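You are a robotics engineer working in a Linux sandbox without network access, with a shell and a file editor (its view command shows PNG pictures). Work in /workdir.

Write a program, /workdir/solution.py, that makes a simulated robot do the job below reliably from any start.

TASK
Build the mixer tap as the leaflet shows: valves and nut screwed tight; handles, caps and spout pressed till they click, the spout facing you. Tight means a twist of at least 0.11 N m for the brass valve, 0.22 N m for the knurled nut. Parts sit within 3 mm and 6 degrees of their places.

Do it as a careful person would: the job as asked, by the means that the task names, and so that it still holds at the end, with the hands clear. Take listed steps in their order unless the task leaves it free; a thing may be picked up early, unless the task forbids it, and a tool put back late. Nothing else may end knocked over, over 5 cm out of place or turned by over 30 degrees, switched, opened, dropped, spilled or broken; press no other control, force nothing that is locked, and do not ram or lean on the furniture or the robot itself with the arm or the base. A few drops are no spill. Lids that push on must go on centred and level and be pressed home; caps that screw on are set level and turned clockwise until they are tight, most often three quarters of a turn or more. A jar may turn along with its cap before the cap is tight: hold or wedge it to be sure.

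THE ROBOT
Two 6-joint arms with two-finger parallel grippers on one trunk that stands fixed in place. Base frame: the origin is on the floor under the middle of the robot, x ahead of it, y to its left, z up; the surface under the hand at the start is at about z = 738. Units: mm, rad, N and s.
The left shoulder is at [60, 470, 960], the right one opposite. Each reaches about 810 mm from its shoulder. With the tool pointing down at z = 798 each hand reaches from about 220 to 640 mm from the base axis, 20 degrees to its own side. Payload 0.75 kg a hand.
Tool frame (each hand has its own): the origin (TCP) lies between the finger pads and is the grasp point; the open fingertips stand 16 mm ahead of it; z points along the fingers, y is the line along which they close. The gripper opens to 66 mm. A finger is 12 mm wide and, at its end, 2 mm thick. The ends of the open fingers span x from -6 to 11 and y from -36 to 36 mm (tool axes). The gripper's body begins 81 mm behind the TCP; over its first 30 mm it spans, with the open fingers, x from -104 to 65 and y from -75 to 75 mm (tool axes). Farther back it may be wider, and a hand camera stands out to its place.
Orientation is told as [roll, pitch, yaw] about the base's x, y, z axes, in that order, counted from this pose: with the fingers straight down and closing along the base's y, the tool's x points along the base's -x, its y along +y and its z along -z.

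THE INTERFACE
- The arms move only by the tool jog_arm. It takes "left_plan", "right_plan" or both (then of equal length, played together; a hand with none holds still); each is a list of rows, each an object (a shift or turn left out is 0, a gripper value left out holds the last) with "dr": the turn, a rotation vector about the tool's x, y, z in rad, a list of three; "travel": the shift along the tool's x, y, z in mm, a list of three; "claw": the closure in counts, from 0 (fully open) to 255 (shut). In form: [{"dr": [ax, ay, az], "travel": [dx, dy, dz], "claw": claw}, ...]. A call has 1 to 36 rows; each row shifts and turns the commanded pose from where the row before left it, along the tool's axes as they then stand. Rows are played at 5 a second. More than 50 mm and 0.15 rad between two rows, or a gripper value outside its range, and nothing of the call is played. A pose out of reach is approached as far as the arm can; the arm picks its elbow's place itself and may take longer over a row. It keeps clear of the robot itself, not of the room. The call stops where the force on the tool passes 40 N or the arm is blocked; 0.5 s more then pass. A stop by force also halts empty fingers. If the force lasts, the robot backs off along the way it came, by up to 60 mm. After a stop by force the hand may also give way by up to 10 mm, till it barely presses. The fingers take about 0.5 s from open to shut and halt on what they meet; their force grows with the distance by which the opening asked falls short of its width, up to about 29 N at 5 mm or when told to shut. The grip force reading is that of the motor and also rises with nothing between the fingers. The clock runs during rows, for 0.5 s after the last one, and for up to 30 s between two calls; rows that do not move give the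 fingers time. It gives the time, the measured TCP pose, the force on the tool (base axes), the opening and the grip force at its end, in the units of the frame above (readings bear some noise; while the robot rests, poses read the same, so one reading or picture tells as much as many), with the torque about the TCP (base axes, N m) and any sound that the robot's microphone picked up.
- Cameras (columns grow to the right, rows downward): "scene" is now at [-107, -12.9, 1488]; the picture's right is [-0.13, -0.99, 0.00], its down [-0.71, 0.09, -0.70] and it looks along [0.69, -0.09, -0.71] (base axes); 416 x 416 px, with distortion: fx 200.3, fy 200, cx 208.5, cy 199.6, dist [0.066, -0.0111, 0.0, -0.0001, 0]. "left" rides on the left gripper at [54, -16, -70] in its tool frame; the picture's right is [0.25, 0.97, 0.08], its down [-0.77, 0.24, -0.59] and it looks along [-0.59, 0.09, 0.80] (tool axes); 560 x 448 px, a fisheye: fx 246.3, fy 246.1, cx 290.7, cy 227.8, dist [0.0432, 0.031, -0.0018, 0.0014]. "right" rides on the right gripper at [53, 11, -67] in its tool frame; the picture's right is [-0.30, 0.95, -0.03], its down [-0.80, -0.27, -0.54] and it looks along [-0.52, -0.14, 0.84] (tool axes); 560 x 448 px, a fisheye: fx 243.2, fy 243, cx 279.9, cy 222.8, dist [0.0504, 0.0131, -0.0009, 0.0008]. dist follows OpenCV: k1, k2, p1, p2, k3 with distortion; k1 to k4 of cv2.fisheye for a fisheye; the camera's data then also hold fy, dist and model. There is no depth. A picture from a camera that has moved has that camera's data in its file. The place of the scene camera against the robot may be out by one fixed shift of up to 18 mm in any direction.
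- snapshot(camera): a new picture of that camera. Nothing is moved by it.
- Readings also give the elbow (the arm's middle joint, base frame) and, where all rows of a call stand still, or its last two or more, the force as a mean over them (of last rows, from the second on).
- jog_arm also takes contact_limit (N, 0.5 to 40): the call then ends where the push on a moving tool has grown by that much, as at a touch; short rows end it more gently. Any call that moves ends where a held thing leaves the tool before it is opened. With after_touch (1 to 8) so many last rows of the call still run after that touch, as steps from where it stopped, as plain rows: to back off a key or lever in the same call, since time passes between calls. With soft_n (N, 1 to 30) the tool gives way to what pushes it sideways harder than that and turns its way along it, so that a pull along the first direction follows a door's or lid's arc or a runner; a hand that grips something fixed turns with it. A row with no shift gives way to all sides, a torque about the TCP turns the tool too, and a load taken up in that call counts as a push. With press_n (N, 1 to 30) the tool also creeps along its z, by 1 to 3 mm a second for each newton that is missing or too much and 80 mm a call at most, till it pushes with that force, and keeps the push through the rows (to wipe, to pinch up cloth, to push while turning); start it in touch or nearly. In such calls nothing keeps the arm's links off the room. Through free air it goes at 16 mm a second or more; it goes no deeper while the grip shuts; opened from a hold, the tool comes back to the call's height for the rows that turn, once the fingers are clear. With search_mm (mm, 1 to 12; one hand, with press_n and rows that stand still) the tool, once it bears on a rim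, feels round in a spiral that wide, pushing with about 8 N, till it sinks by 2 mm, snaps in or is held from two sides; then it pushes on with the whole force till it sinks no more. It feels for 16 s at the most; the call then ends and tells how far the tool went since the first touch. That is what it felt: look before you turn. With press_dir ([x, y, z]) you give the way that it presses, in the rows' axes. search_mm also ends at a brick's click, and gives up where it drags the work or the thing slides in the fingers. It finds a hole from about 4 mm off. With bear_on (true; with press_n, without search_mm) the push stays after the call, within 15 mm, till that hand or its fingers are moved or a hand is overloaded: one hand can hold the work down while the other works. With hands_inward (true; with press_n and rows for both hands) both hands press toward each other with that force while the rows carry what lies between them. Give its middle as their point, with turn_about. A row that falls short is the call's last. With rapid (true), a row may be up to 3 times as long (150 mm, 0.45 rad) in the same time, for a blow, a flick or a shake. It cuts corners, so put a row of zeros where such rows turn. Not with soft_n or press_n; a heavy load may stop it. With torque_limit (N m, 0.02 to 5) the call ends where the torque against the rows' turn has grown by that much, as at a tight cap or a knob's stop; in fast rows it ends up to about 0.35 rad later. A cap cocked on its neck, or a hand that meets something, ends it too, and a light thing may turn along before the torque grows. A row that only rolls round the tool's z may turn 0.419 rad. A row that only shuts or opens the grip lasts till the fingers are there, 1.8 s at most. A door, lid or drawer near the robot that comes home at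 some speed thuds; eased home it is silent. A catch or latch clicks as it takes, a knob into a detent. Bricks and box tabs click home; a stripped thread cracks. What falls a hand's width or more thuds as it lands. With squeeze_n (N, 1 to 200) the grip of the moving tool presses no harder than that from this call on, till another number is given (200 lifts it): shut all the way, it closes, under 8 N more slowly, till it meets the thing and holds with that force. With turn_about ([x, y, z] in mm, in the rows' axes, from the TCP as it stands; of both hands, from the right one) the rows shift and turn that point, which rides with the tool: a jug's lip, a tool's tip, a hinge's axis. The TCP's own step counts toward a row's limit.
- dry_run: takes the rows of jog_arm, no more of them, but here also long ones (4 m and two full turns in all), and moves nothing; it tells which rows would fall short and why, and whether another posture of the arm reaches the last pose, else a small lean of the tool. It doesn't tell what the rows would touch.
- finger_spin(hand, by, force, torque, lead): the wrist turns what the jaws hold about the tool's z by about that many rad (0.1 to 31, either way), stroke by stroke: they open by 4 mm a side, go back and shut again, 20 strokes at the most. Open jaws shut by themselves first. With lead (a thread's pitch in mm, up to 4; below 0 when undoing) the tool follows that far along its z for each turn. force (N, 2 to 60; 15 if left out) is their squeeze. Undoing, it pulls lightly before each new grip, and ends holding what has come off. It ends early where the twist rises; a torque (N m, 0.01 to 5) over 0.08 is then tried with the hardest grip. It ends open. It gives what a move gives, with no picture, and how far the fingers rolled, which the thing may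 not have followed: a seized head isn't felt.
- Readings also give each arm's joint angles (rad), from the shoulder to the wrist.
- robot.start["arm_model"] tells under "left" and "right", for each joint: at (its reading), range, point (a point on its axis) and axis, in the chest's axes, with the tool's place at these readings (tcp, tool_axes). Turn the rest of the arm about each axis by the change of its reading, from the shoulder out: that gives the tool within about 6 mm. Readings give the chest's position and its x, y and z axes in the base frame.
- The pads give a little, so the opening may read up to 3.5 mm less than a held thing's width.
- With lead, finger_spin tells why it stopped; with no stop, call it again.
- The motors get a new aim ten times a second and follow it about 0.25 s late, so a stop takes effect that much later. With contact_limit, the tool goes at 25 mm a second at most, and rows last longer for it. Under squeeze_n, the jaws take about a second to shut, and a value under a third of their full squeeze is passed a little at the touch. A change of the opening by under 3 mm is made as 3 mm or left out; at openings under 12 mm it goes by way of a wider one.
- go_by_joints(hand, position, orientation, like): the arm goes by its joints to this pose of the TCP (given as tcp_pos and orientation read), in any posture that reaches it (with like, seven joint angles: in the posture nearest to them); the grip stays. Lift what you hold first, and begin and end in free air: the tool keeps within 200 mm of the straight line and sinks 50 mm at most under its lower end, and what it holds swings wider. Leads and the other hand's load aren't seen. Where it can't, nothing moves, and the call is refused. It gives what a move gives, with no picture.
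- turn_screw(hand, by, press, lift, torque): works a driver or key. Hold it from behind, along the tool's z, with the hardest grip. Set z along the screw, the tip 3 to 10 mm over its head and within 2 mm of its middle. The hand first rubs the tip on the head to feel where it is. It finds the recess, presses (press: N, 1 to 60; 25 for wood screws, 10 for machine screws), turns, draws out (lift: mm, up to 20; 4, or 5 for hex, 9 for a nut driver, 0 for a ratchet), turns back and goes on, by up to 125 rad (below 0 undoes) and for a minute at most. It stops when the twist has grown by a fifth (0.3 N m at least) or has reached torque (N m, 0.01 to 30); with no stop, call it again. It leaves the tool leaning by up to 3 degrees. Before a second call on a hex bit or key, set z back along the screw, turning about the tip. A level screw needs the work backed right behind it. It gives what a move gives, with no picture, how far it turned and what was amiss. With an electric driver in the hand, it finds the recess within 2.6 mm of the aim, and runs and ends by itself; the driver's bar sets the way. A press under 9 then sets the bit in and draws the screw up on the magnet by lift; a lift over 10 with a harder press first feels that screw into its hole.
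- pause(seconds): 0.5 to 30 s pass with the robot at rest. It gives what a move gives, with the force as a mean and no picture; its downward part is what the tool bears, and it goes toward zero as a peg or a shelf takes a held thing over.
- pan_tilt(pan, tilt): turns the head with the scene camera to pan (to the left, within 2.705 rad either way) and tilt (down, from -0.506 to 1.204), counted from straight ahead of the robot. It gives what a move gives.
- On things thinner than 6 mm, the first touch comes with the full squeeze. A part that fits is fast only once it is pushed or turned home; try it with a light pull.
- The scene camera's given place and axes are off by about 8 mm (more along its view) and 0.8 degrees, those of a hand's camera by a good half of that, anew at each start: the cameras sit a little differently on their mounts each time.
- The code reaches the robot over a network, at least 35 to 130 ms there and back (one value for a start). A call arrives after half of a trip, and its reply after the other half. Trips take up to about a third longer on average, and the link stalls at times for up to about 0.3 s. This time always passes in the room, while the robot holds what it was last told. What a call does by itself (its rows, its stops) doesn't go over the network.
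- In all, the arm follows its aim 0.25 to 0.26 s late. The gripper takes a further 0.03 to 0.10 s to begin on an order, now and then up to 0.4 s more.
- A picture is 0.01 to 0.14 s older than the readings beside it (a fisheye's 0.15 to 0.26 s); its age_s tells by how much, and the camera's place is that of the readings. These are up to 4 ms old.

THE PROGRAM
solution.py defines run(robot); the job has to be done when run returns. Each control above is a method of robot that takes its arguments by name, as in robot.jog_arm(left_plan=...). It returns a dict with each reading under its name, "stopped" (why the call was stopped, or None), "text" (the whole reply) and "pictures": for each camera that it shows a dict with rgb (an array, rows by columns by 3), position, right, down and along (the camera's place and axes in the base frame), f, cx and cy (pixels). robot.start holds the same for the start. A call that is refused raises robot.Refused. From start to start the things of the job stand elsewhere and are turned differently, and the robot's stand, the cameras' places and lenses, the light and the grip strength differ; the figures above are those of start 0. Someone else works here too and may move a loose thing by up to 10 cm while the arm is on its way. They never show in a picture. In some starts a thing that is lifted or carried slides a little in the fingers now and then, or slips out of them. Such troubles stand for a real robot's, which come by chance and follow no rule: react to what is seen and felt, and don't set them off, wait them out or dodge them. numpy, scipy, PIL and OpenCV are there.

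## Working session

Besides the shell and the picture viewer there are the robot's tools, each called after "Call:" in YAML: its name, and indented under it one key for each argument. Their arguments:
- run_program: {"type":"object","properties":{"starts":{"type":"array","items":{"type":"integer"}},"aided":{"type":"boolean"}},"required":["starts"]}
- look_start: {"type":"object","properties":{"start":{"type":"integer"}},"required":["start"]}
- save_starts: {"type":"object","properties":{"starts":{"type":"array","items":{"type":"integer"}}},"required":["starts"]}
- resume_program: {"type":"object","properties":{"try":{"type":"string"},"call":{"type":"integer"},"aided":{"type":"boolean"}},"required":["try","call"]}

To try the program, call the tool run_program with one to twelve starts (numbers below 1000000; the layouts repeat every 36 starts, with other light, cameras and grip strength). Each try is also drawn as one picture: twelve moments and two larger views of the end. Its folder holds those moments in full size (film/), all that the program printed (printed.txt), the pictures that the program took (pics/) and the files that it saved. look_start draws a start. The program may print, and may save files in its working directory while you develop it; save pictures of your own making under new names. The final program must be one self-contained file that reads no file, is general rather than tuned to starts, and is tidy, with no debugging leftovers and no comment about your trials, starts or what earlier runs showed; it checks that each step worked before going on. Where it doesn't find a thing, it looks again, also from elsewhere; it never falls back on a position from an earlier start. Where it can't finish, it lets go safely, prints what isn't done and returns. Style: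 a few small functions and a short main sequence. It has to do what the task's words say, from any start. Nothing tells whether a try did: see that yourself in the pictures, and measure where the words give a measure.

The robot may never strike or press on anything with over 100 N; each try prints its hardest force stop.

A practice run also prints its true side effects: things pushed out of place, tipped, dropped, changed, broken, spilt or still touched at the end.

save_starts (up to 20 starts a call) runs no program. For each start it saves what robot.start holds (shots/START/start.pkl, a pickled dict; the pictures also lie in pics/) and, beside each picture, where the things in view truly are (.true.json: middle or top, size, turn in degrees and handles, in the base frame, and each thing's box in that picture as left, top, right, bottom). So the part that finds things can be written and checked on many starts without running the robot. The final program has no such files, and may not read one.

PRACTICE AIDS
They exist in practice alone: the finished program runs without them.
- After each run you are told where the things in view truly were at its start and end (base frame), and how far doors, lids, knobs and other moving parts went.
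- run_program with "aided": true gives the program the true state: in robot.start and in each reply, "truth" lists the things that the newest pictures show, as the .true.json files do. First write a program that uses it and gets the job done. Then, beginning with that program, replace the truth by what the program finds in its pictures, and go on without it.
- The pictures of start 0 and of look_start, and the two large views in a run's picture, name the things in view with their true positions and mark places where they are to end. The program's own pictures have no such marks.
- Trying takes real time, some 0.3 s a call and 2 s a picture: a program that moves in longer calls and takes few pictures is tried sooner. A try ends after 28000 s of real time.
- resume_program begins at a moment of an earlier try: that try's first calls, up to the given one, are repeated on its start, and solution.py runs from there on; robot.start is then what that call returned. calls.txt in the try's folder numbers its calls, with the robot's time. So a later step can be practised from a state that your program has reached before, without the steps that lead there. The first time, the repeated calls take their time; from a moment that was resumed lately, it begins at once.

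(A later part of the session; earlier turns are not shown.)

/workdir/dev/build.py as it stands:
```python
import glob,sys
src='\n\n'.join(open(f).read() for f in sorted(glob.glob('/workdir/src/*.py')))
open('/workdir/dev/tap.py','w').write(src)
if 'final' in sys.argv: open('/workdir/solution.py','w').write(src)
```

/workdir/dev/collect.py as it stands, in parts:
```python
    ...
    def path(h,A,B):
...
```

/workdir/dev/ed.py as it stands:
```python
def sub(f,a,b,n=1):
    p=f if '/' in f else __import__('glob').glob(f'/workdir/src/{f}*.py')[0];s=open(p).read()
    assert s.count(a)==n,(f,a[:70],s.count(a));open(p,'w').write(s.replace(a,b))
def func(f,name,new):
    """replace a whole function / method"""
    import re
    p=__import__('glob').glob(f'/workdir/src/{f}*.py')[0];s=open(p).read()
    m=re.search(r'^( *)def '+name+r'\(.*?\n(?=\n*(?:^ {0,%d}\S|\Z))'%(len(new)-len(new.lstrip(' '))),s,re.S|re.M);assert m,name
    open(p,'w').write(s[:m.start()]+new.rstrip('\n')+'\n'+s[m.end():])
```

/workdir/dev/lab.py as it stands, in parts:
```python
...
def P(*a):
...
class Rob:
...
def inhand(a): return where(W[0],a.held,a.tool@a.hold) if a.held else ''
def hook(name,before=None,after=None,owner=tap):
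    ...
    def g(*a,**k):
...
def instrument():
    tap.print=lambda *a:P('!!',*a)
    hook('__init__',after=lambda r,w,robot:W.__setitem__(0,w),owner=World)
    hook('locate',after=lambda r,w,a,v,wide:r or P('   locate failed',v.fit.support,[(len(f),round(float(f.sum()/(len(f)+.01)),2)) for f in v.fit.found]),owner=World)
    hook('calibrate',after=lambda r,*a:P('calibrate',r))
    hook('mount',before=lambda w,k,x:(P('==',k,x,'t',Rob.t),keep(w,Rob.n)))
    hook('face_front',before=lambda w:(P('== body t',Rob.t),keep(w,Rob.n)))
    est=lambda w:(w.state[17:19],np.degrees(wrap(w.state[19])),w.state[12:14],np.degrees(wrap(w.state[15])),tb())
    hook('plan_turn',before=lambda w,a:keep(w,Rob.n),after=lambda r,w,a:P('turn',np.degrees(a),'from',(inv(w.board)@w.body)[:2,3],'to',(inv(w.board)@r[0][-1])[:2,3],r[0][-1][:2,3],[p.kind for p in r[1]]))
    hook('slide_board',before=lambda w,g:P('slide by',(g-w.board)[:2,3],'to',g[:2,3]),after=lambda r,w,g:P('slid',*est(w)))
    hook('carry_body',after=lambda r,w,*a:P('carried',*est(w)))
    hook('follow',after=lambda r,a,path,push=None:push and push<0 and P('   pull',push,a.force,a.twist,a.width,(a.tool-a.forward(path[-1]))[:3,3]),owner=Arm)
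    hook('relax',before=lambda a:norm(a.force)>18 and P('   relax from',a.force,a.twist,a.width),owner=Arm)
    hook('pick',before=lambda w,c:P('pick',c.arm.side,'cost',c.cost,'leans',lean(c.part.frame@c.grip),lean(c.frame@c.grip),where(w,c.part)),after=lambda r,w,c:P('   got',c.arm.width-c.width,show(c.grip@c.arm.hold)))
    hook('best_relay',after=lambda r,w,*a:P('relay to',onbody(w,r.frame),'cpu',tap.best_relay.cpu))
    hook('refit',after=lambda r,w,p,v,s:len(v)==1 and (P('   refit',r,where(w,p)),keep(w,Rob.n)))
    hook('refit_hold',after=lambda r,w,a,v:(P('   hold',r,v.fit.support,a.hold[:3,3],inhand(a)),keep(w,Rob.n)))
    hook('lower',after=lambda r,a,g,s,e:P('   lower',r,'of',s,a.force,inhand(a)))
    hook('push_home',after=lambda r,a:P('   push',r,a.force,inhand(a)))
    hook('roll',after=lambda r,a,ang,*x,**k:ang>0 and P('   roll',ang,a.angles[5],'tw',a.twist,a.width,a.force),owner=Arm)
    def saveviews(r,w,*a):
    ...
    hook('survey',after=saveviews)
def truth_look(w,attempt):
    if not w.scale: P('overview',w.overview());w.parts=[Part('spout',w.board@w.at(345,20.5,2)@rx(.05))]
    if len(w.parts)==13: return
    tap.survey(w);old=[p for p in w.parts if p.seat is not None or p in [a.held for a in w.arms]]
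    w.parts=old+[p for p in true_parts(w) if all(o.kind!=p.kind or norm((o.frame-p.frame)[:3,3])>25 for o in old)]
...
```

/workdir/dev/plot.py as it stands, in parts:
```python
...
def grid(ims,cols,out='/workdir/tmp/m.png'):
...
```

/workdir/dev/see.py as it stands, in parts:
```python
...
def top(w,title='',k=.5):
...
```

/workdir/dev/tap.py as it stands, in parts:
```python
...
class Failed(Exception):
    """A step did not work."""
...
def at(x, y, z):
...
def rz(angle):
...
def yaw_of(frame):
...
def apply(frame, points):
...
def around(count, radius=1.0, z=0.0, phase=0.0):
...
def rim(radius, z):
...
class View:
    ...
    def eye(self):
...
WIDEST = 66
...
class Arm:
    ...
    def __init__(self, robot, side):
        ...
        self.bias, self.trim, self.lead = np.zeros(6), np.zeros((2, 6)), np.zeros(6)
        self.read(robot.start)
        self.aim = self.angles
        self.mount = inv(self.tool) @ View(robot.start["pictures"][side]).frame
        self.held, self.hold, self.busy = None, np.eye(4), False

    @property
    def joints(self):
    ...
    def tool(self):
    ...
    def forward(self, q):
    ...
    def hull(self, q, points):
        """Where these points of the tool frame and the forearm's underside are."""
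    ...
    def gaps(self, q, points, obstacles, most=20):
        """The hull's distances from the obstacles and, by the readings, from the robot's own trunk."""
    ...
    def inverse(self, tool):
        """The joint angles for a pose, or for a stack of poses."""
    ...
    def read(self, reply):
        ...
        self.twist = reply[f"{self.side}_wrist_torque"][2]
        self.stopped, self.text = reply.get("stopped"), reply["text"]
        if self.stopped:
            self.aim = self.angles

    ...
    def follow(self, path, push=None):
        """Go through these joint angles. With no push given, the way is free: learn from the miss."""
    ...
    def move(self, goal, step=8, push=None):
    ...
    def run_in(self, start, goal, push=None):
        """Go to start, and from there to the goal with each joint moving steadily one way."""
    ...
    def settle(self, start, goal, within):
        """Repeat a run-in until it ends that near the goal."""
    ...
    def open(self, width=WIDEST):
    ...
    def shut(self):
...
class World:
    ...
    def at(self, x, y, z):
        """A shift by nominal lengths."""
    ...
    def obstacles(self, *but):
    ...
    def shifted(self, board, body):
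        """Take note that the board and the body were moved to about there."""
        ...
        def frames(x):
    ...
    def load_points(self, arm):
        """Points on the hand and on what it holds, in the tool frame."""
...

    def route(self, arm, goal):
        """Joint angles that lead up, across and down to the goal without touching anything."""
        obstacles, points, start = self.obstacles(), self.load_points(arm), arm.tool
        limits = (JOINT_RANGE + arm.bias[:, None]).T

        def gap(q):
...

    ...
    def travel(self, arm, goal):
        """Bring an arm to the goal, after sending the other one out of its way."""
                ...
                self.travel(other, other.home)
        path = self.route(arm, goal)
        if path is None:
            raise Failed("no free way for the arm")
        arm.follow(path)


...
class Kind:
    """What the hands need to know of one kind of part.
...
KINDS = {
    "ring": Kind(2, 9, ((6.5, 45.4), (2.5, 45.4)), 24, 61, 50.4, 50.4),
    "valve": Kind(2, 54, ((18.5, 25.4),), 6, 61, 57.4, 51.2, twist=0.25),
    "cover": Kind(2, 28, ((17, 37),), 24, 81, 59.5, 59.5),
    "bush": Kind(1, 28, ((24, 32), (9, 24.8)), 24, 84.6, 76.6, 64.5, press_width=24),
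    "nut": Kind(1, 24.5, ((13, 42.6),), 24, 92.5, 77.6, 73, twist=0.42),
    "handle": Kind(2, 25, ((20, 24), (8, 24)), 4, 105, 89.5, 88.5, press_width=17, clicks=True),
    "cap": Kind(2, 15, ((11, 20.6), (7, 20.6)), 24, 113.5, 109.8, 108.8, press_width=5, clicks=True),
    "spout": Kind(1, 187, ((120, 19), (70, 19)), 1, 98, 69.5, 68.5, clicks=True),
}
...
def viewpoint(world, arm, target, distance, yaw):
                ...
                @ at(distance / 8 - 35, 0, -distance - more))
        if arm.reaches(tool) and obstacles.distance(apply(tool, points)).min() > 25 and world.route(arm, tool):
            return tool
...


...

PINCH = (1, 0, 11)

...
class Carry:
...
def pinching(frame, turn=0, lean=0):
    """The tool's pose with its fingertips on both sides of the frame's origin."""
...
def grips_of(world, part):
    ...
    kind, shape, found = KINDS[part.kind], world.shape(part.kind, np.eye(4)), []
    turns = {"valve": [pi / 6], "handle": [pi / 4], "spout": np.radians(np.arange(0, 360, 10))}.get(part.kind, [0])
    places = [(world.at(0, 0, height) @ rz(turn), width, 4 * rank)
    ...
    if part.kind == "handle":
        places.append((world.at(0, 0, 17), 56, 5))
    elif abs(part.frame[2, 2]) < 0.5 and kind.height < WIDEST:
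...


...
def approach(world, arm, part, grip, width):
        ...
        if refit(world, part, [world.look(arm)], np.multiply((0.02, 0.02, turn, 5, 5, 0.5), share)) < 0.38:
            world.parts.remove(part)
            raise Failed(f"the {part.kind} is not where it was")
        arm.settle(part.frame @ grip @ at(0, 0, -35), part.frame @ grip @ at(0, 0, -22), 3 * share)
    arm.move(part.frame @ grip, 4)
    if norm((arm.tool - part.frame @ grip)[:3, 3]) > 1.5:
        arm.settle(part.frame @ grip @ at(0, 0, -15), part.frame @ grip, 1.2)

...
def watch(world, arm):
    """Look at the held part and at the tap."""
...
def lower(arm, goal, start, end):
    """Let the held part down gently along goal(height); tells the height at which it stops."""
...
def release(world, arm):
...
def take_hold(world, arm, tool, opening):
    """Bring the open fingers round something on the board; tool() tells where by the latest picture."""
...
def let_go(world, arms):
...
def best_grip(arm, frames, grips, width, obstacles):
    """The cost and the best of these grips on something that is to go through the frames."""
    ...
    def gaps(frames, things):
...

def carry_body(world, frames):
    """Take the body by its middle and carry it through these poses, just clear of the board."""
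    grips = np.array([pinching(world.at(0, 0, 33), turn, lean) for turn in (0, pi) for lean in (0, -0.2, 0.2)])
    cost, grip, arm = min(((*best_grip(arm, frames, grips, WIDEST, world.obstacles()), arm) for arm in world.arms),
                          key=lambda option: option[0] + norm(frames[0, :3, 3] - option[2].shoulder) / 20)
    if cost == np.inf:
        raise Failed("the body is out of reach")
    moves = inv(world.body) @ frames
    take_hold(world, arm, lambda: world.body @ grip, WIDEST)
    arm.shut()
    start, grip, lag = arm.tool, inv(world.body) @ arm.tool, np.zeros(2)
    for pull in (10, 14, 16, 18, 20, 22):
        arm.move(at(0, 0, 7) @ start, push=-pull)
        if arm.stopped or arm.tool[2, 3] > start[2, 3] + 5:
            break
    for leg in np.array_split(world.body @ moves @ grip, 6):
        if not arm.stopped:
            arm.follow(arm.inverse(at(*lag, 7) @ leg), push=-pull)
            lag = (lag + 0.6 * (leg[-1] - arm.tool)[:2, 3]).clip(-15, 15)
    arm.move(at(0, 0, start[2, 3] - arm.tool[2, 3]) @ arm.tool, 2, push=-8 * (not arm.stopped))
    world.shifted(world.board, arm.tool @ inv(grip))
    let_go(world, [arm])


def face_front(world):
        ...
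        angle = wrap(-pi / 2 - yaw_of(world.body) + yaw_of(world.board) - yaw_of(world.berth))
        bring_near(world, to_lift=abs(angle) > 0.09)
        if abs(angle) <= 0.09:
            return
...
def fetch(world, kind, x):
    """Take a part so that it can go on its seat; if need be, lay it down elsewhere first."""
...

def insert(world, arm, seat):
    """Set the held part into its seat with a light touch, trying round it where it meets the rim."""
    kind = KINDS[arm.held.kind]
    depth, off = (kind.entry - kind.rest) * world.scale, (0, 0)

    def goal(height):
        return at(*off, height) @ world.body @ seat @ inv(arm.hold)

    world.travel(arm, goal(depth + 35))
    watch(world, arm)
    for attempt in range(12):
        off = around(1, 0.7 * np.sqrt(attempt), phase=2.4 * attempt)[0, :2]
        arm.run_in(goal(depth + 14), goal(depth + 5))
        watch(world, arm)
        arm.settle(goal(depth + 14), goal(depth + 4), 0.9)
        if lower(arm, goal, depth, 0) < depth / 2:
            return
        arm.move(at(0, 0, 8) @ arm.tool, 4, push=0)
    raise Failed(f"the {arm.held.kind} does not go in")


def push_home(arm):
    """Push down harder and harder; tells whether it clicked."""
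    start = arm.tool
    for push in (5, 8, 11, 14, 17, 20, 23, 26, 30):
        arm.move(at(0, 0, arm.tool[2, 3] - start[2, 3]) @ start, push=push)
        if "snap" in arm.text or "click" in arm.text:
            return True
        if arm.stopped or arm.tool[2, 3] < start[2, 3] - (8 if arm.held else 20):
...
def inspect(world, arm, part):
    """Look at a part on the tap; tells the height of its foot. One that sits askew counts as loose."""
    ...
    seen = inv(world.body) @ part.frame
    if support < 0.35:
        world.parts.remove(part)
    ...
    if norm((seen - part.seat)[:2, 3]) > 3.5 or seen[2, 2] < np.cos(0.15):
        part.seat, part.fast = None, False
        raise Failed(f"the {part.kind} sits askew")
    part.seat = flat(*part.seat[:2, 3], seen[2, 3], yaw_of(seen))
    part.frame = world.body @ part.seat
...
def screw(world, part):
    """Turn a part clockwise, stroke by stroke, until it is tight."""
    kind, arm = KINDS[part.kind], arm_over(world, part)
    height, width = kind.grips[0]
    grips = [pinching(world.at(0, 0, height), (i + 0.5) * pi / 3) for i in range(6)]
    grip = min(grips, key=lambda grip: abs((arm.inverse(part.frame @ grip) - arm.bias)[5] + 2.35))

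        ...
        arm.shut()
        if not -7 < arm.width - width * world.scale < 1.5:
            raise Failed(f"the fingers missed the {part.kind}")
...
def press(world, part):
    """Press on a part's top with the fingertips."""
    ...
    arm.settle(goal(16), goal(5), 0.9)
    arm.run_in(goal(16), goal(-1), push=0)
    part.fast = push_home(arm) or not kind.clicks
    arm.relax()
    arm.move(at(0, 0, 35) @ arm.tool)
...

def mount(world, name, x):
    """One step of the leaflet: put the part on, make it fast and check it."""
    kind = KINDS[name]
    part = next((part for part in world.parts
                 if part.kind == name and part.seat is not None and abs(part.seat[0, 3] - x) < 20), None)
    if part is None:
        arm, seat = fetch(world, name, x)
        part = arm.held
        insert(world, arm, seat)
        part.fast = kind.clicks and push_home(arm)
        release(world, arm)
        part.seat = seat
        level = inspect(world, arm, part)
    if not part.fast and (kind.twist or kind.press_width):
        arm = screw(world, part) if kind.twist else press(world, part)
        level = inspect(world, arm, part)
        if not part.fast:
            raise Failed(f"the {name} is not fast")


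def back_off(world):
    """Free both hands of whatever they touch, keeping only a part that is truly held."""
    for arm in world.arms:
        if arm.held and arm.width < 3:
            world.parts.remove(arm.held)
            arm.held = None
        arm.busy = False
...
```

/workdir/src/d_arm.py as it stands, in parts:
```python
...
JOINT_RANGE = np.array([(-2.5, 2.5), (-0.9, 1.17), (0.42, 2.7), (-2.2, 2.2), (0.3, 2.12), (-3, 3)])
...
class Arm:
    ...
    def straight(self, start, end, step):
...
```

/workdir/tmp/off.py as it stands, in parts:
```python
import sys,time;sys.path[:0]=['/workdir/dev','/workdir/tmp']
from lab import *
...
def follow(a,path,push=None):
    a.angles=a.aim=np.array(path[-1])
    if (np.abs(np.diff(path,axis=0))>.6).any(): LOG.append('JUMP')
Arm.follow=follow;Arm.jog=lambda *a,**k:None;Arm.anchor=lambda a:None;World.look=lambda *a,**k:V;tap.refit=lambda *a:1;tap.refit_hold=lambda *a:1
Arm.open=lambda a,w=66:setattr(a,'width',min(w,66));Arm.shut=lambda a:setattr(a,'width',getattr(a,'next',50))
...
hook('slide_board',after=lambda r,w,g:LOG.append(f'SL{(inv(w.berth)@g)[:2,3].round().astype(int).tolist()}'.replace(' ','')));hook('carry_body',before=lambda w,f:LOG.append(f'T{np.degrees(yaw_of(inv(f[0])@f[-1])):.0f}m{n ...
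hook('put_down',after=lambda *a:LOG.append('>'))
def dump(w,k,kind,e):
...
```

```bash
cd /workdir && cat $(ls -td runs/* | head -1)/out.txt | grep -v "^\[[0-9]*\]    [rp]" | cut -c1-200
```

```text
[87] shut F [1.2 0.3 2.2] tw -0.02 w 53.4 pos [ 0. -0.  0. -0. -0. -0.] err [-2.7 -3.2 -5.8  2.9  2.1 -3.4] [-0.32, -0.15, -0.02]
[87] [ 0.8  0.6  1.6  0.   0.9 -0.9]
[89] pull 0 F [ 0.4 -0.9 -0.3] tw 0.06 w 53.4 pos [-0.1  0.1 -0.  -0.  -0.   0. ] err [ -1.8 -22.1 -11.1   0.6   3.6  -5.1] [-0.06, 0.11, 0.06]
[90]   roll F [-1.3 -1.5  0.2] tw 0.42 w 53.4 pos [-0.1  0.1 -0.  -0.  -0.   0. ] err [ -1.8 -22.1 -11.1   0.6   3.6  34.9] [0.03, 0.27, 0.42]
[91]   roll F [ 0.7 -0.3  1. ] tw 1.03 w 53.4 pos [-0.1  0.1 -0.  -0.  -0.   0.1] err [ -1.8 -22.1 -11.1   0.6   3.6  73.9] [-0.02, 0.58, 1.03]
[92]   roll F [ 0.3 -0.5 -0.8] tw 1.33 w 53.7 pos [-0.1 -0.   0.   0.2  0.3  1. ] err [ -4.3 -23.2  -9.1   8.4   1.1  90.8] [-0.04, 0.35, 1.33]
[93]   roll F [-2.1 -2.4 -1.6] tw 1.42 w 54.0 pos [-0.1 -0.  -0.   0.3  0.3  2.7] err [ -4.8 -22.4 -10.5   9.7   3.1  99.6] [0.07, 0.04, 1.42]
[94]   roll F [ 1.6  1.1 -1.3] tw 1.78 w 56.1 pos [-0.1 -0.3 -0.4  0.3  0.3  9.5] err [ -4.7 -22.3  -9.1  11.    1.4 130.9] [-0.19, 0.25, 1.78]
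[95]    >> jog_arm stopped in row 3 (right hand): the arm was blocked
[95]   roll F [-1.2 -2.1 -0.3] tw 0.0 w 57.6 pos [-0.2 -0.3 -0.2  0.4  0.3 14.3] err [0. 0. 0. 0. 0. 0.] [0.19, 0.06, 0.0]
[96] [([370.0, -118.0], -85.0, 0), ([403.0, -138.0], -94.0, 0)]
[98] pull 6 F [  0.6   1.6 -24.8] tw 0.18 w 56.1 pos [ 0.1  0.9 -2.3 -0.2  0.9 12.4] err [ -2.2 -72.7 -19.   -0.4   1.1  19. ] [-0.02, 0.16, 0.18]
[99]   roll F [ -1.6  -1.5 -21.2] tw -0.04 w 55.8 pos [ 0.   0.8 -2.5 -0.3  0.8 11.5] err [ -1.1 -72.5 -18.6  -3.3   0.9  -3.3] [0.06, -0.26, -0.04]
[100]   roll F [  0.3   3.7 -12.9] tw -0.18 w 55.2 pos [-0.3  0.8 -2.7 -0.4  0.8  9.8] err [ -1.5 -73.  -16.8  -3.4  -0.9 -13.6] [-0.17, -0.06, -0.18]
[101]   roll F [ -1.5   1.4 -19.2] tw -0.27 w 54.6 pos [-0.7  0.9 -3.1 -0.2  0.9  8. ] err [ -3.3 -71.8 -17.4  -0.8   0.  -24.9] [0.17, -0.17, -0.27]
[102]   roll F [ -2.4   0.  -15.8] tw -0.37 w 54.0 pos [-1.   1.  -3.3 -0.3  0.8  6. ] err [ -3.3 -71.3 -17.5  -2.4   0.6 -29. ] [0.1, -0.21, -0.37]
[103]   roll F [  1.3   3.8 -24.8] tw -0.7 w 54.0 pos [-1.3  0.5 -3.9 -0.4  0.5 -0.5] err [ -1.5 -70.8 -16.   -6.5   0.2 -61.9] [0.02, 0.08, -0.7]
[104]   roll F [  2.7   4.6 -19.3] tw -0.8 w 54.3 pos [-0.9 -1.3 -4.7 -0.3  0.2 -9. ] err [  2.8 -70.1 -14.1 -10.2   1.6 -57.4] [-0.21, 0.22, -0.8]
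[105]   roll F [  4.9   3.7 -17.7] tw -0.72 w 54.3 pos [ -0.1  -1.8  -5.   -0.2   0.5 -18.2] err [  2.6 -69.6 -14.   -3.8  -0.1 -50.2] [0.0, -0.23, -0.72]
[106] [([375.0, -120.0], -70.0, 0), ([404.0, -138.0], -94.0, 0)]
[108] pull 12 F [  1.5   0.  -28.2] tw -0.11 w 54.3 pos [  0.3  -1.5  -5.7  -0.5   0.5 -18.3] err [ -0.7 -79.1 -31.8  -1.5   6.3  -0.9] [0.04, -0.08, -0.11]
[109]   roll F [ -0.9   0.2 -28.4] tw 0.02 w 54.0 pos [ -0.4  -2.2  -6.9  -0.5   0.6 -16.4] err [ -1.3 -80.1 -25.1  -0.2  -0.3   3.7] [0.2, -0.11, 0.02]
[110]   roll F [ -1.2  -0.9 -22.5] tw 0.27 w 53.7 pos [ -0.6  -2.2  -7.1  -0.5   0.6 -15. ] err [ -1.4 -80.2 -24.2  -0.8  -1.2  20. ] [0.24, -0.12, 0.27]
[111]   roll F [  1.5   1.1 -25.9] tw 0.35 w 53.4 pos [ -0.8  -2.3  -7.4  -0.4   0.8 -14. ] err [ -3.  -80.7 -22.    3.4  -3.8  37.9] [0.14, -0.1, 0.35]
[112]   roll F [  2.5   2.2 -20.1] tw 0.75 w 53.4 pos [ -0.7  -2.2  -7.3  -0.3   0.8 -12.9] err [ -3.2 -79.5 -24.6   4.   -0.7  59.4] [-0.1, 0.15, 0.75]
[113]   roll F [  0.1   0.7 -26.5] tw 0.19 w 53.7 pos [-2.3 -2.1 -8.1 -0.1  0.7 -1.7] err [ -5.5 -78.5 -23.3   3.2   0.8  11.6] [-0.02, -0.05, 0.19]
[114]   roll F [  2.   -0.3 -19.8] tw 0.81 w 54.0 pos [-2.6 -2.8 -8.5 -0.   0.6  4. ] err [ -5.1 -78.9 -20.8   3.5   0.3  61.9] [-0.1, 0.04, 0.81]
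[115]   roll F [  3.5   2.5 -15.2] tw 0.99 w 54.0 pos [-2.6 -3.3 -8.9  0.1  0.6 12.2] err [ -4.4 -78.7 -19.6   3.5  -0.   69.6] [0.1, 0.68, 0.99]
[116] [([374.0, -118.0], -93.0, 0), ([404.0, -138.0], -94.0, 0)]
[118] pull 16 F [ -6.2  -6.1 -18.2] tw -0.09 w 54.0 pos [-2.6 -3.5 -8.9  0.   0.6 12. ] err [ -0.9 -44.5 -26.9  -0.5  -6.1   0.5] [-0.17, -0.19, -0.09]
[119]   roll F [ -4.1  -4.9 -24.7] tw -0.05 w 53.7 pos [-3.2 -4.4 -9.8  0.1  0.5 10.3] err [ -0.6 -44.4 -23.4  -0.6  -7.3  -9.1] [0.04, 0.14, -0.05]
[120]   roll F [ -6.4  -6.9 -18.2] tw -0.34 w 53.4 pos [ -3.5  -4.8 -10.2   0.2   0.4   9. ] err [ -0.6 -44.4 -21.8  -0.1  -7.4 -27.4] [0.13, -0.26, -0.34]
[121]   roll F [ -3.8  -2.5 -14.3] tw -0.77 w 53.4 pos [ -3.6  -4.9 -10.2   0.2   0.3   8.6] err [ -0.2 -43.7 -23.1  -1.6  -5.3 -59.2] [-0.08, 0.0, -0.77]
[122]   roll F [ -2.3  -1.8 -18.6] tw -0.78 w 53.7 pos [ -4.4  -5.5 -10.3   0.2   0.1   6.4] err [  0.6 -44.6 -21.   -4.5  -3.4 -58.8] [-0.14, 0.42, -0.78]
[123]   roll F [ -2.4  -0.7 -11.6] tw -0.96 w 54.6 pos [ -5.6  -6.9 -11.2   0.2  -0.5  -1.5] err [  4.  -44.5 -17.5 -14.5  -0.6 -61.8] [-0.15, 0.47, -0.96]
[124]   roll F [  0.5   2.4 -15.2] tw -1.18 w 55.5 pos [ -5.9  -7.7 -12.6   0.4  -0.5  -9. ] err [  3.7 -42.5 -15.7 -12.   -1.7 -81.6] [-0.07, 0.37, -1.18]
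[125]   roll F [-1.8 -0.9 -8.8] tw -1.3 w 56.7 pos [ -6.9  -7.9 -13.4   0.4  -0.8 -17.1] err [  4.1 -41.5 -14.4 -16.9  -0.7 -87.3] [0.11, 0.01, -1.3]
[126] [([380.0, -114.0], -77.0, 0), ([405.0, -138.0], -94.0, 0)]
```

```bash
cd /workdir && export OMP_NUM_THREADS=1 OPENBLAS_NUM_THREADS=1 && cat > tmp/e.py <<'E'
import sys;sys.path.insert(0,'/workdir/dev')
from ed import *
sub('d','''        self.stopped, self.text = reply.get("stopped"), reply["text"]
''','''        self.stopped = reply.get("stopped")
        self.clicked |= any(word in reply["text"].partition("heard")[2] for word in ("snap", "click"))
''')
sub('d','''        self.read(robot.start)
        self.aim = self.angles
''','''        self.held, self.hold, self.busy, self.clicked = None, np.eye(4), False, False
        self.read(robot.start)
        self.aim = self.angles
''')
sub('d','''.frame
        self.held, self.hold, self.busy = None, np.eye(4), False
''','''.frame
''')
func('h','carry_body','''def carry_body(world, frames):
    """Take the body by its middle, ease its weight and slide it through these poses while the grip lasts."""
    grips = np.array([pinching(world.at(0, 0, 33), turn, lean) for turn in (0, pi) for lean in (0, -0.2, 0.2)])
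    cost, grip, arm = min(((*best_grip(arm, frames, grips, WIDEST, world.obstacles()), arm) for arm in world.arms),
                          key=lambda option: option[0] + norm(frames[0, :3, 3] - option[2].shoulder) / 20)
    if cost == np.inf:
        raise Failed("the body is out of reach")
    moves = inv(world.body) @ frames
    take_hold(world, arm, lambda: world.body @ grip, WIDEST)
    arm.shut()
    start, width, grip = arm.tool, arm.width, inv(world.body) @ arm.tool
    legs = np.array_split(world.body @ moves @ grip, 11)
    lag, rise, pried = np.zeros(2), 0, 0
    arm.move(at(0, 0, 7) @ start, push=-12)
    for leg in legs + [legs[-1][-1:]] * 2:
        if arm.stopped or rise > 12 or abs(pried) > 0.25:
            break
        arm.follow(arm.inverse(at(*lag, rise + 7) @ leg @ rz(pried + arm.twist / 16)), push=-12)
        lag = (lag + 0.5 * (leg[-1] - arm.tool)[:2, 3]).clip(-12, 12)
        rise, pried = (arm.tool - start)[2, 3], np.copysign(arm.width - width, arm.twist) / 20
    world.shifted(world.board, arm.tool @ rz(-pried) @ inv(grip))
    let_go(world, [arm])
''')
sub('h','abs(angle) > 0.09','abs(angle) > 0.14');sub('h','abs(angle) <= 0.09','abs(angle) <= 0.14')
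sub('f','''"nut": Kind(1, 24.5, ((13, 42.6),), 24, 92.5, 77.6, 73, twist=0.42)''','''"nut": Kind(1, 24.5, ((13, 42.6),), 24, 92.5, 77.6, 71.6, twist=0.42)''')
sub('f','105, 89.5, 88.5','105, 89, 88');sub('f','113.5, 109.8, 108.8','113, 109.8, 108.8')
sub('f','((120, 19), (70, 19)), 1, 98, 69.5, 68.5','((120, 18.2), (70, 18.2)), 1, 96, 69.5, 68.5')
sub('g','"spout": np.radians(np.arange(0, 360, 10))','"spout": np.radians(np.arange(200, 341, 10))')
sub('g','world.at(0, 0, 17), 56, 5','world.at(0, 0, 14.3), 56, 5')
sub('g','''            world.parts.remove(part)
''','');sub('g','''        world.parts.remove(part)
''','')
sub('g','PINCH = (1, 0, 11)','PINCH = (2.5, 0, 11)')
func('i','insert','''def insert(world, arm, seat):
    """Set the held part into its seat with a light touch, trying round it where it meets the rim."""
    kind = KINDS[arm.held.kind]
    depth, off = (kind.entry - kind.rest) * world.scale, (0, 0)

    def goal(height):
        return at(*off, height) @ world.body @ seat @ inv(arm.hold)

    world.travel(arm, goal(depth + 35))
    watch(world, arm)
    arm.clicked = False
    for attempt in range(12):
        off = around(1, 0.7 * np.sqrt(attempt), phase=2.4 * attempt)[0, :2]
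        arm.run_in(goal(depth + 14), goal(depth + 5))
        watch(world, arm)
        arm.settle(goal(depth + 14), goal(depth + 4), 0.9)
        height = lower(arm, goal, depth, 0)
        if height < max(2, depth / 2) or arm.clicked:
            break
        arm.move(at(0, 0, 8) @ arm.tool, 4, push=0)
    else:
        raise Failed(f"the {arm.held.kind} does not go in")
    for _ in range(3 if kind.sides <= 4 else 0):
        watch(world, arm)
        if arm.clicked or abs(yaw_of(goal(0) @ inv(arm.tool))) < 0.035:
            break
        arm.move(goal(height + 1), 4, push=0)
''')
func('i','push_home','''def push_home(arm, most):
    """Push down harder and harder, till it clicks or has sunk that far."""
    start = arm.tool
    for push in (5, 8, 11, 14, 17, 20, 23, 26, 29, 32):
        sunk = (start - arm.tool)[2, 3]
        if arm.clicked or arm.stopped or sunk > most or arm.force[2] > 36:
            return
        arm.move(at(0, 0, -sunk) @ start, push=push)
''')
sub('i','''        world.parts.remove(part)
        raise Failed(f"the {part.kind} is not on the tap")
    if norm((seen - part.seat)[:2, 3]) > 3.5 or seen[2, 2] < np.cos(0.15):
        part.seat, part.fast = None, False
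        raise Failed(f"the {part.kind} sits askew")
''','''        part.seat, part.fast = None, False
        raise Failed(f"the {part.kind} is not in its seat")
''')
sub('i','    if support < 0.35:','    if support < 0.33 or norm((seen - part.seat)[:2, 3]) > 3.5 or seen[2, 2] < np.cos(0.15):')
sub('i','''    height, width = kind.grips[0]
    grips = [pinching(world.at(0, 0, height), (i + 0.5) * pi / 3) for i in range(6)]''','''    height, width = kind.grips[0]
    width *= np.cos(pi / kind.sides)
    grips = [pinching(world.at(0, 0, height), i * pi / 3) @ at(PINCH[0], 0, 0) for i in range(6)]''')
sub('i','if not -7 < arm.width - width * world.scale < 1.5:','if not -4.5 < arm.width - width * world.scale < 3.5:')
sub('i','''    arm.run_in(goal(16), goal(-1), push=0)
    part.fast = push_home(arm) or not kind.clicks
''','''    arm.clicked = False
    arm.run_in(goal(16), goal(-1), push=0)
    push_home(arm, part.seat[2, 3] - kind.level * world.scale + 3)
    sunk = np.clip((goal(0) - arm.tool)[2, 3], 0, part.seat[2, 3] - kind.level * world.scale)
    part.seat, part.fast = at(0, 0, -sunk) @ part.seat, True
''')
func('i','mount','''def mount(world, name, x):
    """One step of the leaflet: put the part on, make it fast and check it."""
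    kind = KINDS[name]
    part = next((part for part in world.parts
                 if part.kind == name and part.seat is not None and abs(part.seat[0, 3] - x) < 20), None)
    if part is None:
        arm, seat = fetch(world, name, x)
        part = arm.held
        insert(world, arm, seat)
        if kind.clicks:
            push_home(arm, 8)
        release(world, arm)
        part.seat, part.fast = seat, kind.clicks and arm.clicked
        level = inspect(world, arm, part)
    if not part.fast and (kind.twist or kind.press_width):
        level = inspect(world, screw(world, part) if kind.twist else press(world, part), part)
        part.fast &= level < kind.level + 3
        if not part.fast:
            raise Failed(f"the {name} is not home")
    elif not part.fast and (kind.clicks or level > kind.level + 3.5):
        part.seat = None
        raise Failed(f"the {name} is not home")
''')
sub('i','''            world.parts.remove(arm.held)
''','')
sub('dev/lab.py',"hook('push_home',after=lambda r,a:P('   push',r,a.force,inhand(a)))","hook('push_home',after=lambda r,a,m:P('   push',a.clicked,a.force,inhand(a)))\n    hook('shut',after=lambda r,a:P('   shut',a.width,Rob.last[a.side+'_gripper_force'],a.force),owner=Arm)\n    hook('inspect',after=lambda r,w,a,p:P('   level',r-KINDS[p.kind].level,p.fast))")
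sub('dev/lab.py',"    if len(w.parts)==13: return\n","")
sub('dev/lab.py',"(a.tool-a.forward(path[-1]))[:3,3]),owner","(a.tool-a.forward(path[-1]))[:2,3],a.tool[2,3]),owner")
sub('tmp/off.py',"Arm.follow=follow;","Arm.follow=follow;tap.watch=lambda *a:None;")
E
python tmp/e.py && python dev/build.py && python - <<'E'
import sys;sys.path.insert(0,'/workdir/dev')
from tap import *
print(apply(pinching(np.eye(4),np.radians(270)),(54,0,-70)))
E
timeout 570 python tmp/off.py 17 32 25 2 6 9 16 28 2>&1 | cut -c1-330
```

```text
[9.46039652e-15 5.15000000e+01 8.10000000e+01]
17 haL > coL10/20 > SL[-150,-90] haL > T-138m11r482 T-138m11r487 T-138m9r482 T-121m9r482 T-93m9r482 T-71m9r482 T-54m9r482 T-42m9r482 T-32m9r482 FAIL(the body does not come round) riL riL vaL40/50 vaR10/10 FAIL(valve ay for the arm @[ 206. -131.] d557) coL coL30/30 buL nuL haL haL caL caL20/20 spL49/50 SL[0,0] 49s
32 SL[150,-100] coR10/10 > T138m5r499 T138m3r499 T138m2r499 T138m1r499 T138m0r499 T138m0r499 T138m0r499 T138m0r499 T138m0r499 FAIL(the body does not come round) riR riR vaR50/40 vaR30/60 coR coR buR20/20 nuL20/20 > nuR haR30/30 haR50/50 caR10/10 caR20/20 spR3/0 SL[0,0] 22s
25 SL[30,-10] yaw-83 riL riR vaL40/50 vaR30/60 coL coR buL10/10 nuL20/20 haL haR caL caR20/20 spR13/10 SL[0,0] 9s
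2 haL > coR23/10 > SL[90,-100] vaR > T50m15r476 T50m4r472 T42m3r471 T36m3r471 T30m2r470 T30m1r469 T30m1r468 T30m0r468 T30m0r468 FAIL(the body does not come round) riR riR vaR50/40 vaR30/60 coR coR20/20 buR30/30 nuR20/20 haR haR caR10/10 caR20/20 spR3/0 SL[0,0] 45s
6 haL11/0 > SL[30,-40] T138m10r467 T138m5r465 T138m3r465 T138m1r464 T138m1r464 T138m0r464 T138m0r464 T138m0r464 T138m0r464 T138m0r464 FAIL(the body does not come round) riR riL10/10 vaR50/40 vaL40/50 coR coL10/10 buL20/20 nuR haR40/40 haL10/10 caR20/20 caR20/20 spR7/10 SL[0,0] 19s
9 nuL9/10 > vaR9/0 > buL10/10 > coL10/10 > SL[140,-90] vaR > T138m31r489 T138m16r489 T138m9r489 T138m5r489 T138m2r489 T138m1r489 T138m1r489 T138m0r489 T138m0r489 FAIL(the body does not come round) riR riR vaR50/40 vaR > vaR50/40 coR10/10 coR10/10 buR nuR haR haR20/20 caR10/10 caR20/20 spR3/0 SL[0,0] 70s
16 coR > T90m47r482 T90m25r461 T90m13r450 T90m7r444 T90m4r441 T90m2r440 T90m1r439 T90m1r438 T90m0r438 FAIL(the body does not come round) riR riR10/10 vaR40/50 vaR20/20 > vaR50/40 coR10/10 coR buL40/40 nuL40/40 haR20/20 haL30/30 caR30/30 caR20/20 spR7/10 33s
28 T-120m64r468 T-120m34r457 T-120m18r452 T-120m10r449 T-119m5r447 T-119m3r447 T-119m1r446 T-119m1r446 T-119m0r446 T-119m0r446 FAIL(the body does not come round) riR riR vaR50/40 vaL40/50 coR coR20/20 buL50/49 > buR41/40 nuL40/40 haR haL40/40 caR20/20 caR20/20 spR7/10 21s
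```

```bash
cd /workdir && export OMP_NUM_THREADS=1 OPENBLAS_NUM_THREADS=1 && python - <<'E'
import sys;sys.path.insert(0,'/workdir/dev')
from ed import *
sub('tmp/off.py',"    a.angles=a.aim=np.array(path[-1])\n","    z=a.tool[2,3];a.angles=a.aim=np.array(path[-1])\n    if push and push<0: a.angles=a.aim=a.inverse(at(0,0,z-a.tool[2,3])@a.tool)\n")
E
cp tmp/fail/state_17_valve.pkl tmp/s17.pkl; cat > tmp/v.py <<'E'
import sys;sys.path.insert(0,'/workdir/dev')
from see import *
n,w,msg,tb=pickle.load(open('tmp/s17.pkl','rb'));print(tb[-900:])
a=w.arms[1];print(a.held and a.held.kind,a.joints,a.tool[:3,3]);pts=w.load_points(a);ob=w.obstacles();g=a.gaps(a.joints,pts,ob);print(g.min(),a.hull(a.joints,pts)[g.argmin()],g.argmin(),len(pts))
grid([top(w)],1)
E
python tmp/v.py; (timeout 3000 python tmp/off.py > tmp/off.txt 2>&1 &)
```

```text
Traceback (most recent call last):
  File "/workdir/tmp/off.py", line 30, in one
    a,seat=tap.fetch(w,kind,x);p=a.held;insert(w,a,seat);release(w,a);p.seat=seat@w.at(0,0,KINDS[kind].level-KINDS[kind].rest);p.frame=w.body@p.seat
           ~~~~~~~~~^^^^^^^^^^
  File "/workdir/dev/tap.py", line 1343, in fetch
    put_down(world, best_relay(world, carry.part, seats))
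    ~~~~~~~~^^^^^^^^^^^^^^^^^^^^^^^^^^^^^^^^^^^^^^^^^^^^^
  File "/workdir/dev/lab.py", line 59, in g
    t=time.process_time();r=f(*a,**k);g.cpu=time.process_time()-t
                            ~^^^^^^^^
  File "/workdir/dev/tap.py", line 1141, in put_down
    world.travel(arm, goal(35))
    ~~~~~~~~~~~~^^^^^^^^^^^^^^^
  File "/workdir/dev/tap.py", line 823, in travel
    raise Failed("no free way for the arm")
tap.Failed: no free way for the arm

valve [0.78 1.01 0.72 0.15 1.49 1.05] [442.58 -52.46 821.4 ]
12.599173092861633 [ 408.94 -121.64  897.63] 89 572
```

View /workdir/tmp/m.png

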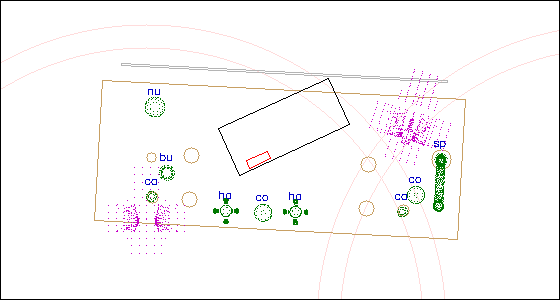

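```bash
cd /workdir && export OMP_NUM_THREADS=1 OPENBLAS_NUM_THREADS=1 && pkill -f tmp/off.py; cat > tmp/e.py <<'E'
import sys;sys.path.insert(0,'/workdir/dev')
from ed import *
func('e','route','''    def route(self, arm, goal):
        return Route(arm, self.load_points(arm), self.obstacles(), goal)
''')
sub('e','''        path = self.route(arm, goal)
        if path is None:
            raise Failed("no free way for the arm")
        arm.follow(path)
''','''        route = self.route(arm, goal)
        arm.follow(route.plain() or route.winding())
''')
sub('f','and world.route(arm, tool):','and world.route(arm, tool).plain():')
open('/workdir/src/d_arm.py','a').write('''

class Route:
    """Finds joint angles that lead an arm to a goal without touching anything."""

    def __init__(self, arm, points, obstacles, goal):
        self.arm, self.points, self.obstacles = arm, points, obstacles
        self.limits = (JOINT_RANGE + arm.bias[:, None]).T
        self.ends = arm.joints, np.clip(arm.inverse(goal), *self.limits)
        self.top = max(arm.tool[2, 3], goal[2, 3])

    def gap(self, q):
        return self.arm.gaps(q, self.points, self.obstacles).min()

    def steps(self, first, last):
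        way = (self.arm.forward(last) - self.arm.forward(first))[:3, 3]
        return list(np.linspace(first, last, 3 + 2 * int(max(np.abs(last - first).max() / 0.11, norm(way) / 32))))

    def across(self, first, last, least):
        path = self.steps(first, last)
        return all(self.gap(q) > least for q in path) and path[2::2]

    def climb(self, q, rise):
        tool, least = self.arm.forward(q), min(6, self.gap(q) - 1)
        path = np.clip([q] + self.arm.straight(tool, at(0, 0, self.top + rise - tool[2, 3]) @ tool, 20), *self.limits)
        return all(self.gap(q) > least for q in path) and list(path)

    def plain(self):
        """The direct way, or one that leads up, across and down."""
        least = min(17, *(self.gap(q) - 1 for q in self.ends))
        path = least >= 10 and self.across(*self.ends, least)
        for rise in (15, 40, 70, 110, 160, 220):
            if not path:
                up, down = (self.climb(q, rise) for q in self.ends)
                over = up and down and self.across(up[-1], down[-1], 17)
                path = over and up[1:] + over[:-1] + down[::-1]
        return path

    def grow(self, tree, target):
        """Lengthen the nearest of a tree's paths; gives that path if it gets to the target."""
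        path = min(tree, key=lambda path: norm((path[-1] - target) * (5, 5, 4, 2, 2, 1)))
        least = min(17, self.gap(path[0]) - 1)
        for q in self.steps(path[-1], target)[1:]:
            if self.gap(q) <= min(17, least + len(path) / 2):
                return None
            path = path + [q]
            tree.append(path)
        return path

    def winding(self):
        """A way on which two random trees from both ends meet."""
        trees, chance = [[[q]] for q in self.ends], np.random.default_rng(0)
        for i in range(1500):
            via = np.clip(chance.normal(self.ends[i % 2], 0.4), *self.limits)
            if self.arm.forward(via)[2, 3] > self.top:
                out, back = (self.grow(tree, via) for tree in trees)
                if out and back:
                    return out[1:] + back[-2::-1]
        raise Failed("no free way for the arm")
''')
sub('tmp/off.py',"hook('put_down'","hook('winding',after=lambda r,*a:LOG.append(f'W{len(r)}'),owner=Route)\nhook('put_down'")
sub('dev/lab.py',"    hook('calibrate'","    hook('winding',after=lambda r,*a:P('   winding',len(r)),owner=Route)\n    hook('calibrate'")
E
python tmp/e.py && python dev/build.py && timeout 575 python tmp/off.py > tmp/off.txt 2>&1; wc -l tmp/off.txt; grep -E "FAIL|W[0-9]|JUMP|Error" tmp/off.txt | cut -c1-330
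```

```text
36 tmp/off.txt
8 vaR23/20 W102 > SL[-50,-80] yaw-87 riL riR vaR50/40 vaR50/40 coR10/10 coL30/30 buL20/20 nuL10/10 haR10/10 haR caL caR20/20 spR3/0 W52 SL[0,0] 24s
17 haL > coL10/20 > SL[-150,-90] haL > T-138m11r482 T-16m0r482 yaw-90 riL riL vaL40/50 vaR10/10 W113 W62 > vaL50/40 coL coL30/30 buL nuL haL haL caL caL20/20 spL49/50 SL[0,0] 48s
18 nuL10/10 > SL[-150,-60] yaw-97 riL riR vaR > vaR50/40 FAIL(valve ve is in sight) coL coR buL10/10 nuR10/10 haL haR caL caR20/20 spR3/0 W74 SL[0,0] 24s
29 SL[70,-60] T11m13r477 yaw-90 riL10/10 riR vaL > vaL50/40 FAIL(valve  where it lies @[302. -51.] d252) coR20/20 coR buL20/20 nuL20/20 haL10/10 haR caL10/10 caR20/20 spR3/0 SL[0,0] 23s
32 SL[150,-100] coR10/10 > T138m5r499 T36m0r499 yaw-90 riR riR vaR50/40 vaR30/60 coR coR buR20/20 nuL20/20 > nuR haR30/30 haR50/50 FAIL(handle ay for the arm @[ 306. -175.] d254) caR10/10 caR20/20 spR3/0 SL[0,0] 26s
```

```bash
cd /workdir && export OMP_NUM_THREADS=1 OPENBLAS_NUM_THREADS=1 && cat > tmp/v.py <<'E'
import sys;sys.path.insert(0,'/workdir/dev')
from see import *
ims=[]
for f in ('29_valve','32_handle'):
    n,w,msg,tb=pickle.load(open(f'tmp/fail/state_{f}.pkl','rb'));print([l.split()[-1] for l in tb.split('\n') if 'File' in l])
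    for a in w.arms:
        pts=w.load_points(a);ob=w.obstacles();g=a.gaps(a.joints,pts,ob);print(a.held and a.held.kind,a.joints,a.tool[:3,3],g.min(),a.hull(a.joints,pts)[g.argmin()],g.argmin(),len(pts))
    ims.append(top(w,f))
grid(ims,2)
E
python tmp/v.py; grep -o -E " sp[LR][0-9/]*" tmp/off.txt | sort | uniq -c | tr '\n' ' '
```

```text
['one', 'fetch', 'best_relay']
None [-1.27  0.59  1.57  0.88  0.78 -1.59] [321.87  -7.49 857.66] 20.0 [261.92 -70.08 949.32] 0 486
None [ 0.   -0.49  2.17  0.    1.46  0.  ] [ 270. -470. 1020.] 20.0 [ 297. -546. 1117.] 0 486
['one', 'insert', 'travel', 'g', 'winding']
None [ 0.   -0.49  2.17  0.    1.46  0.  ] [ 270.  470. 1020.] 20.0 [ 297.  394. 1117.] 0 486
handle [-0.85  0.23  2.58  1.17  0.97 -2.74] [ 305.91 -520.62  827.4 ] 15.606211522430954 [ 333.67 -567.45  871.25] 247 592
      1  spL49/50       1  spL51/50       9  spR13/10       2  spR29/30      11  spR3/0       4  spR51/50       8  spR7/10 
```

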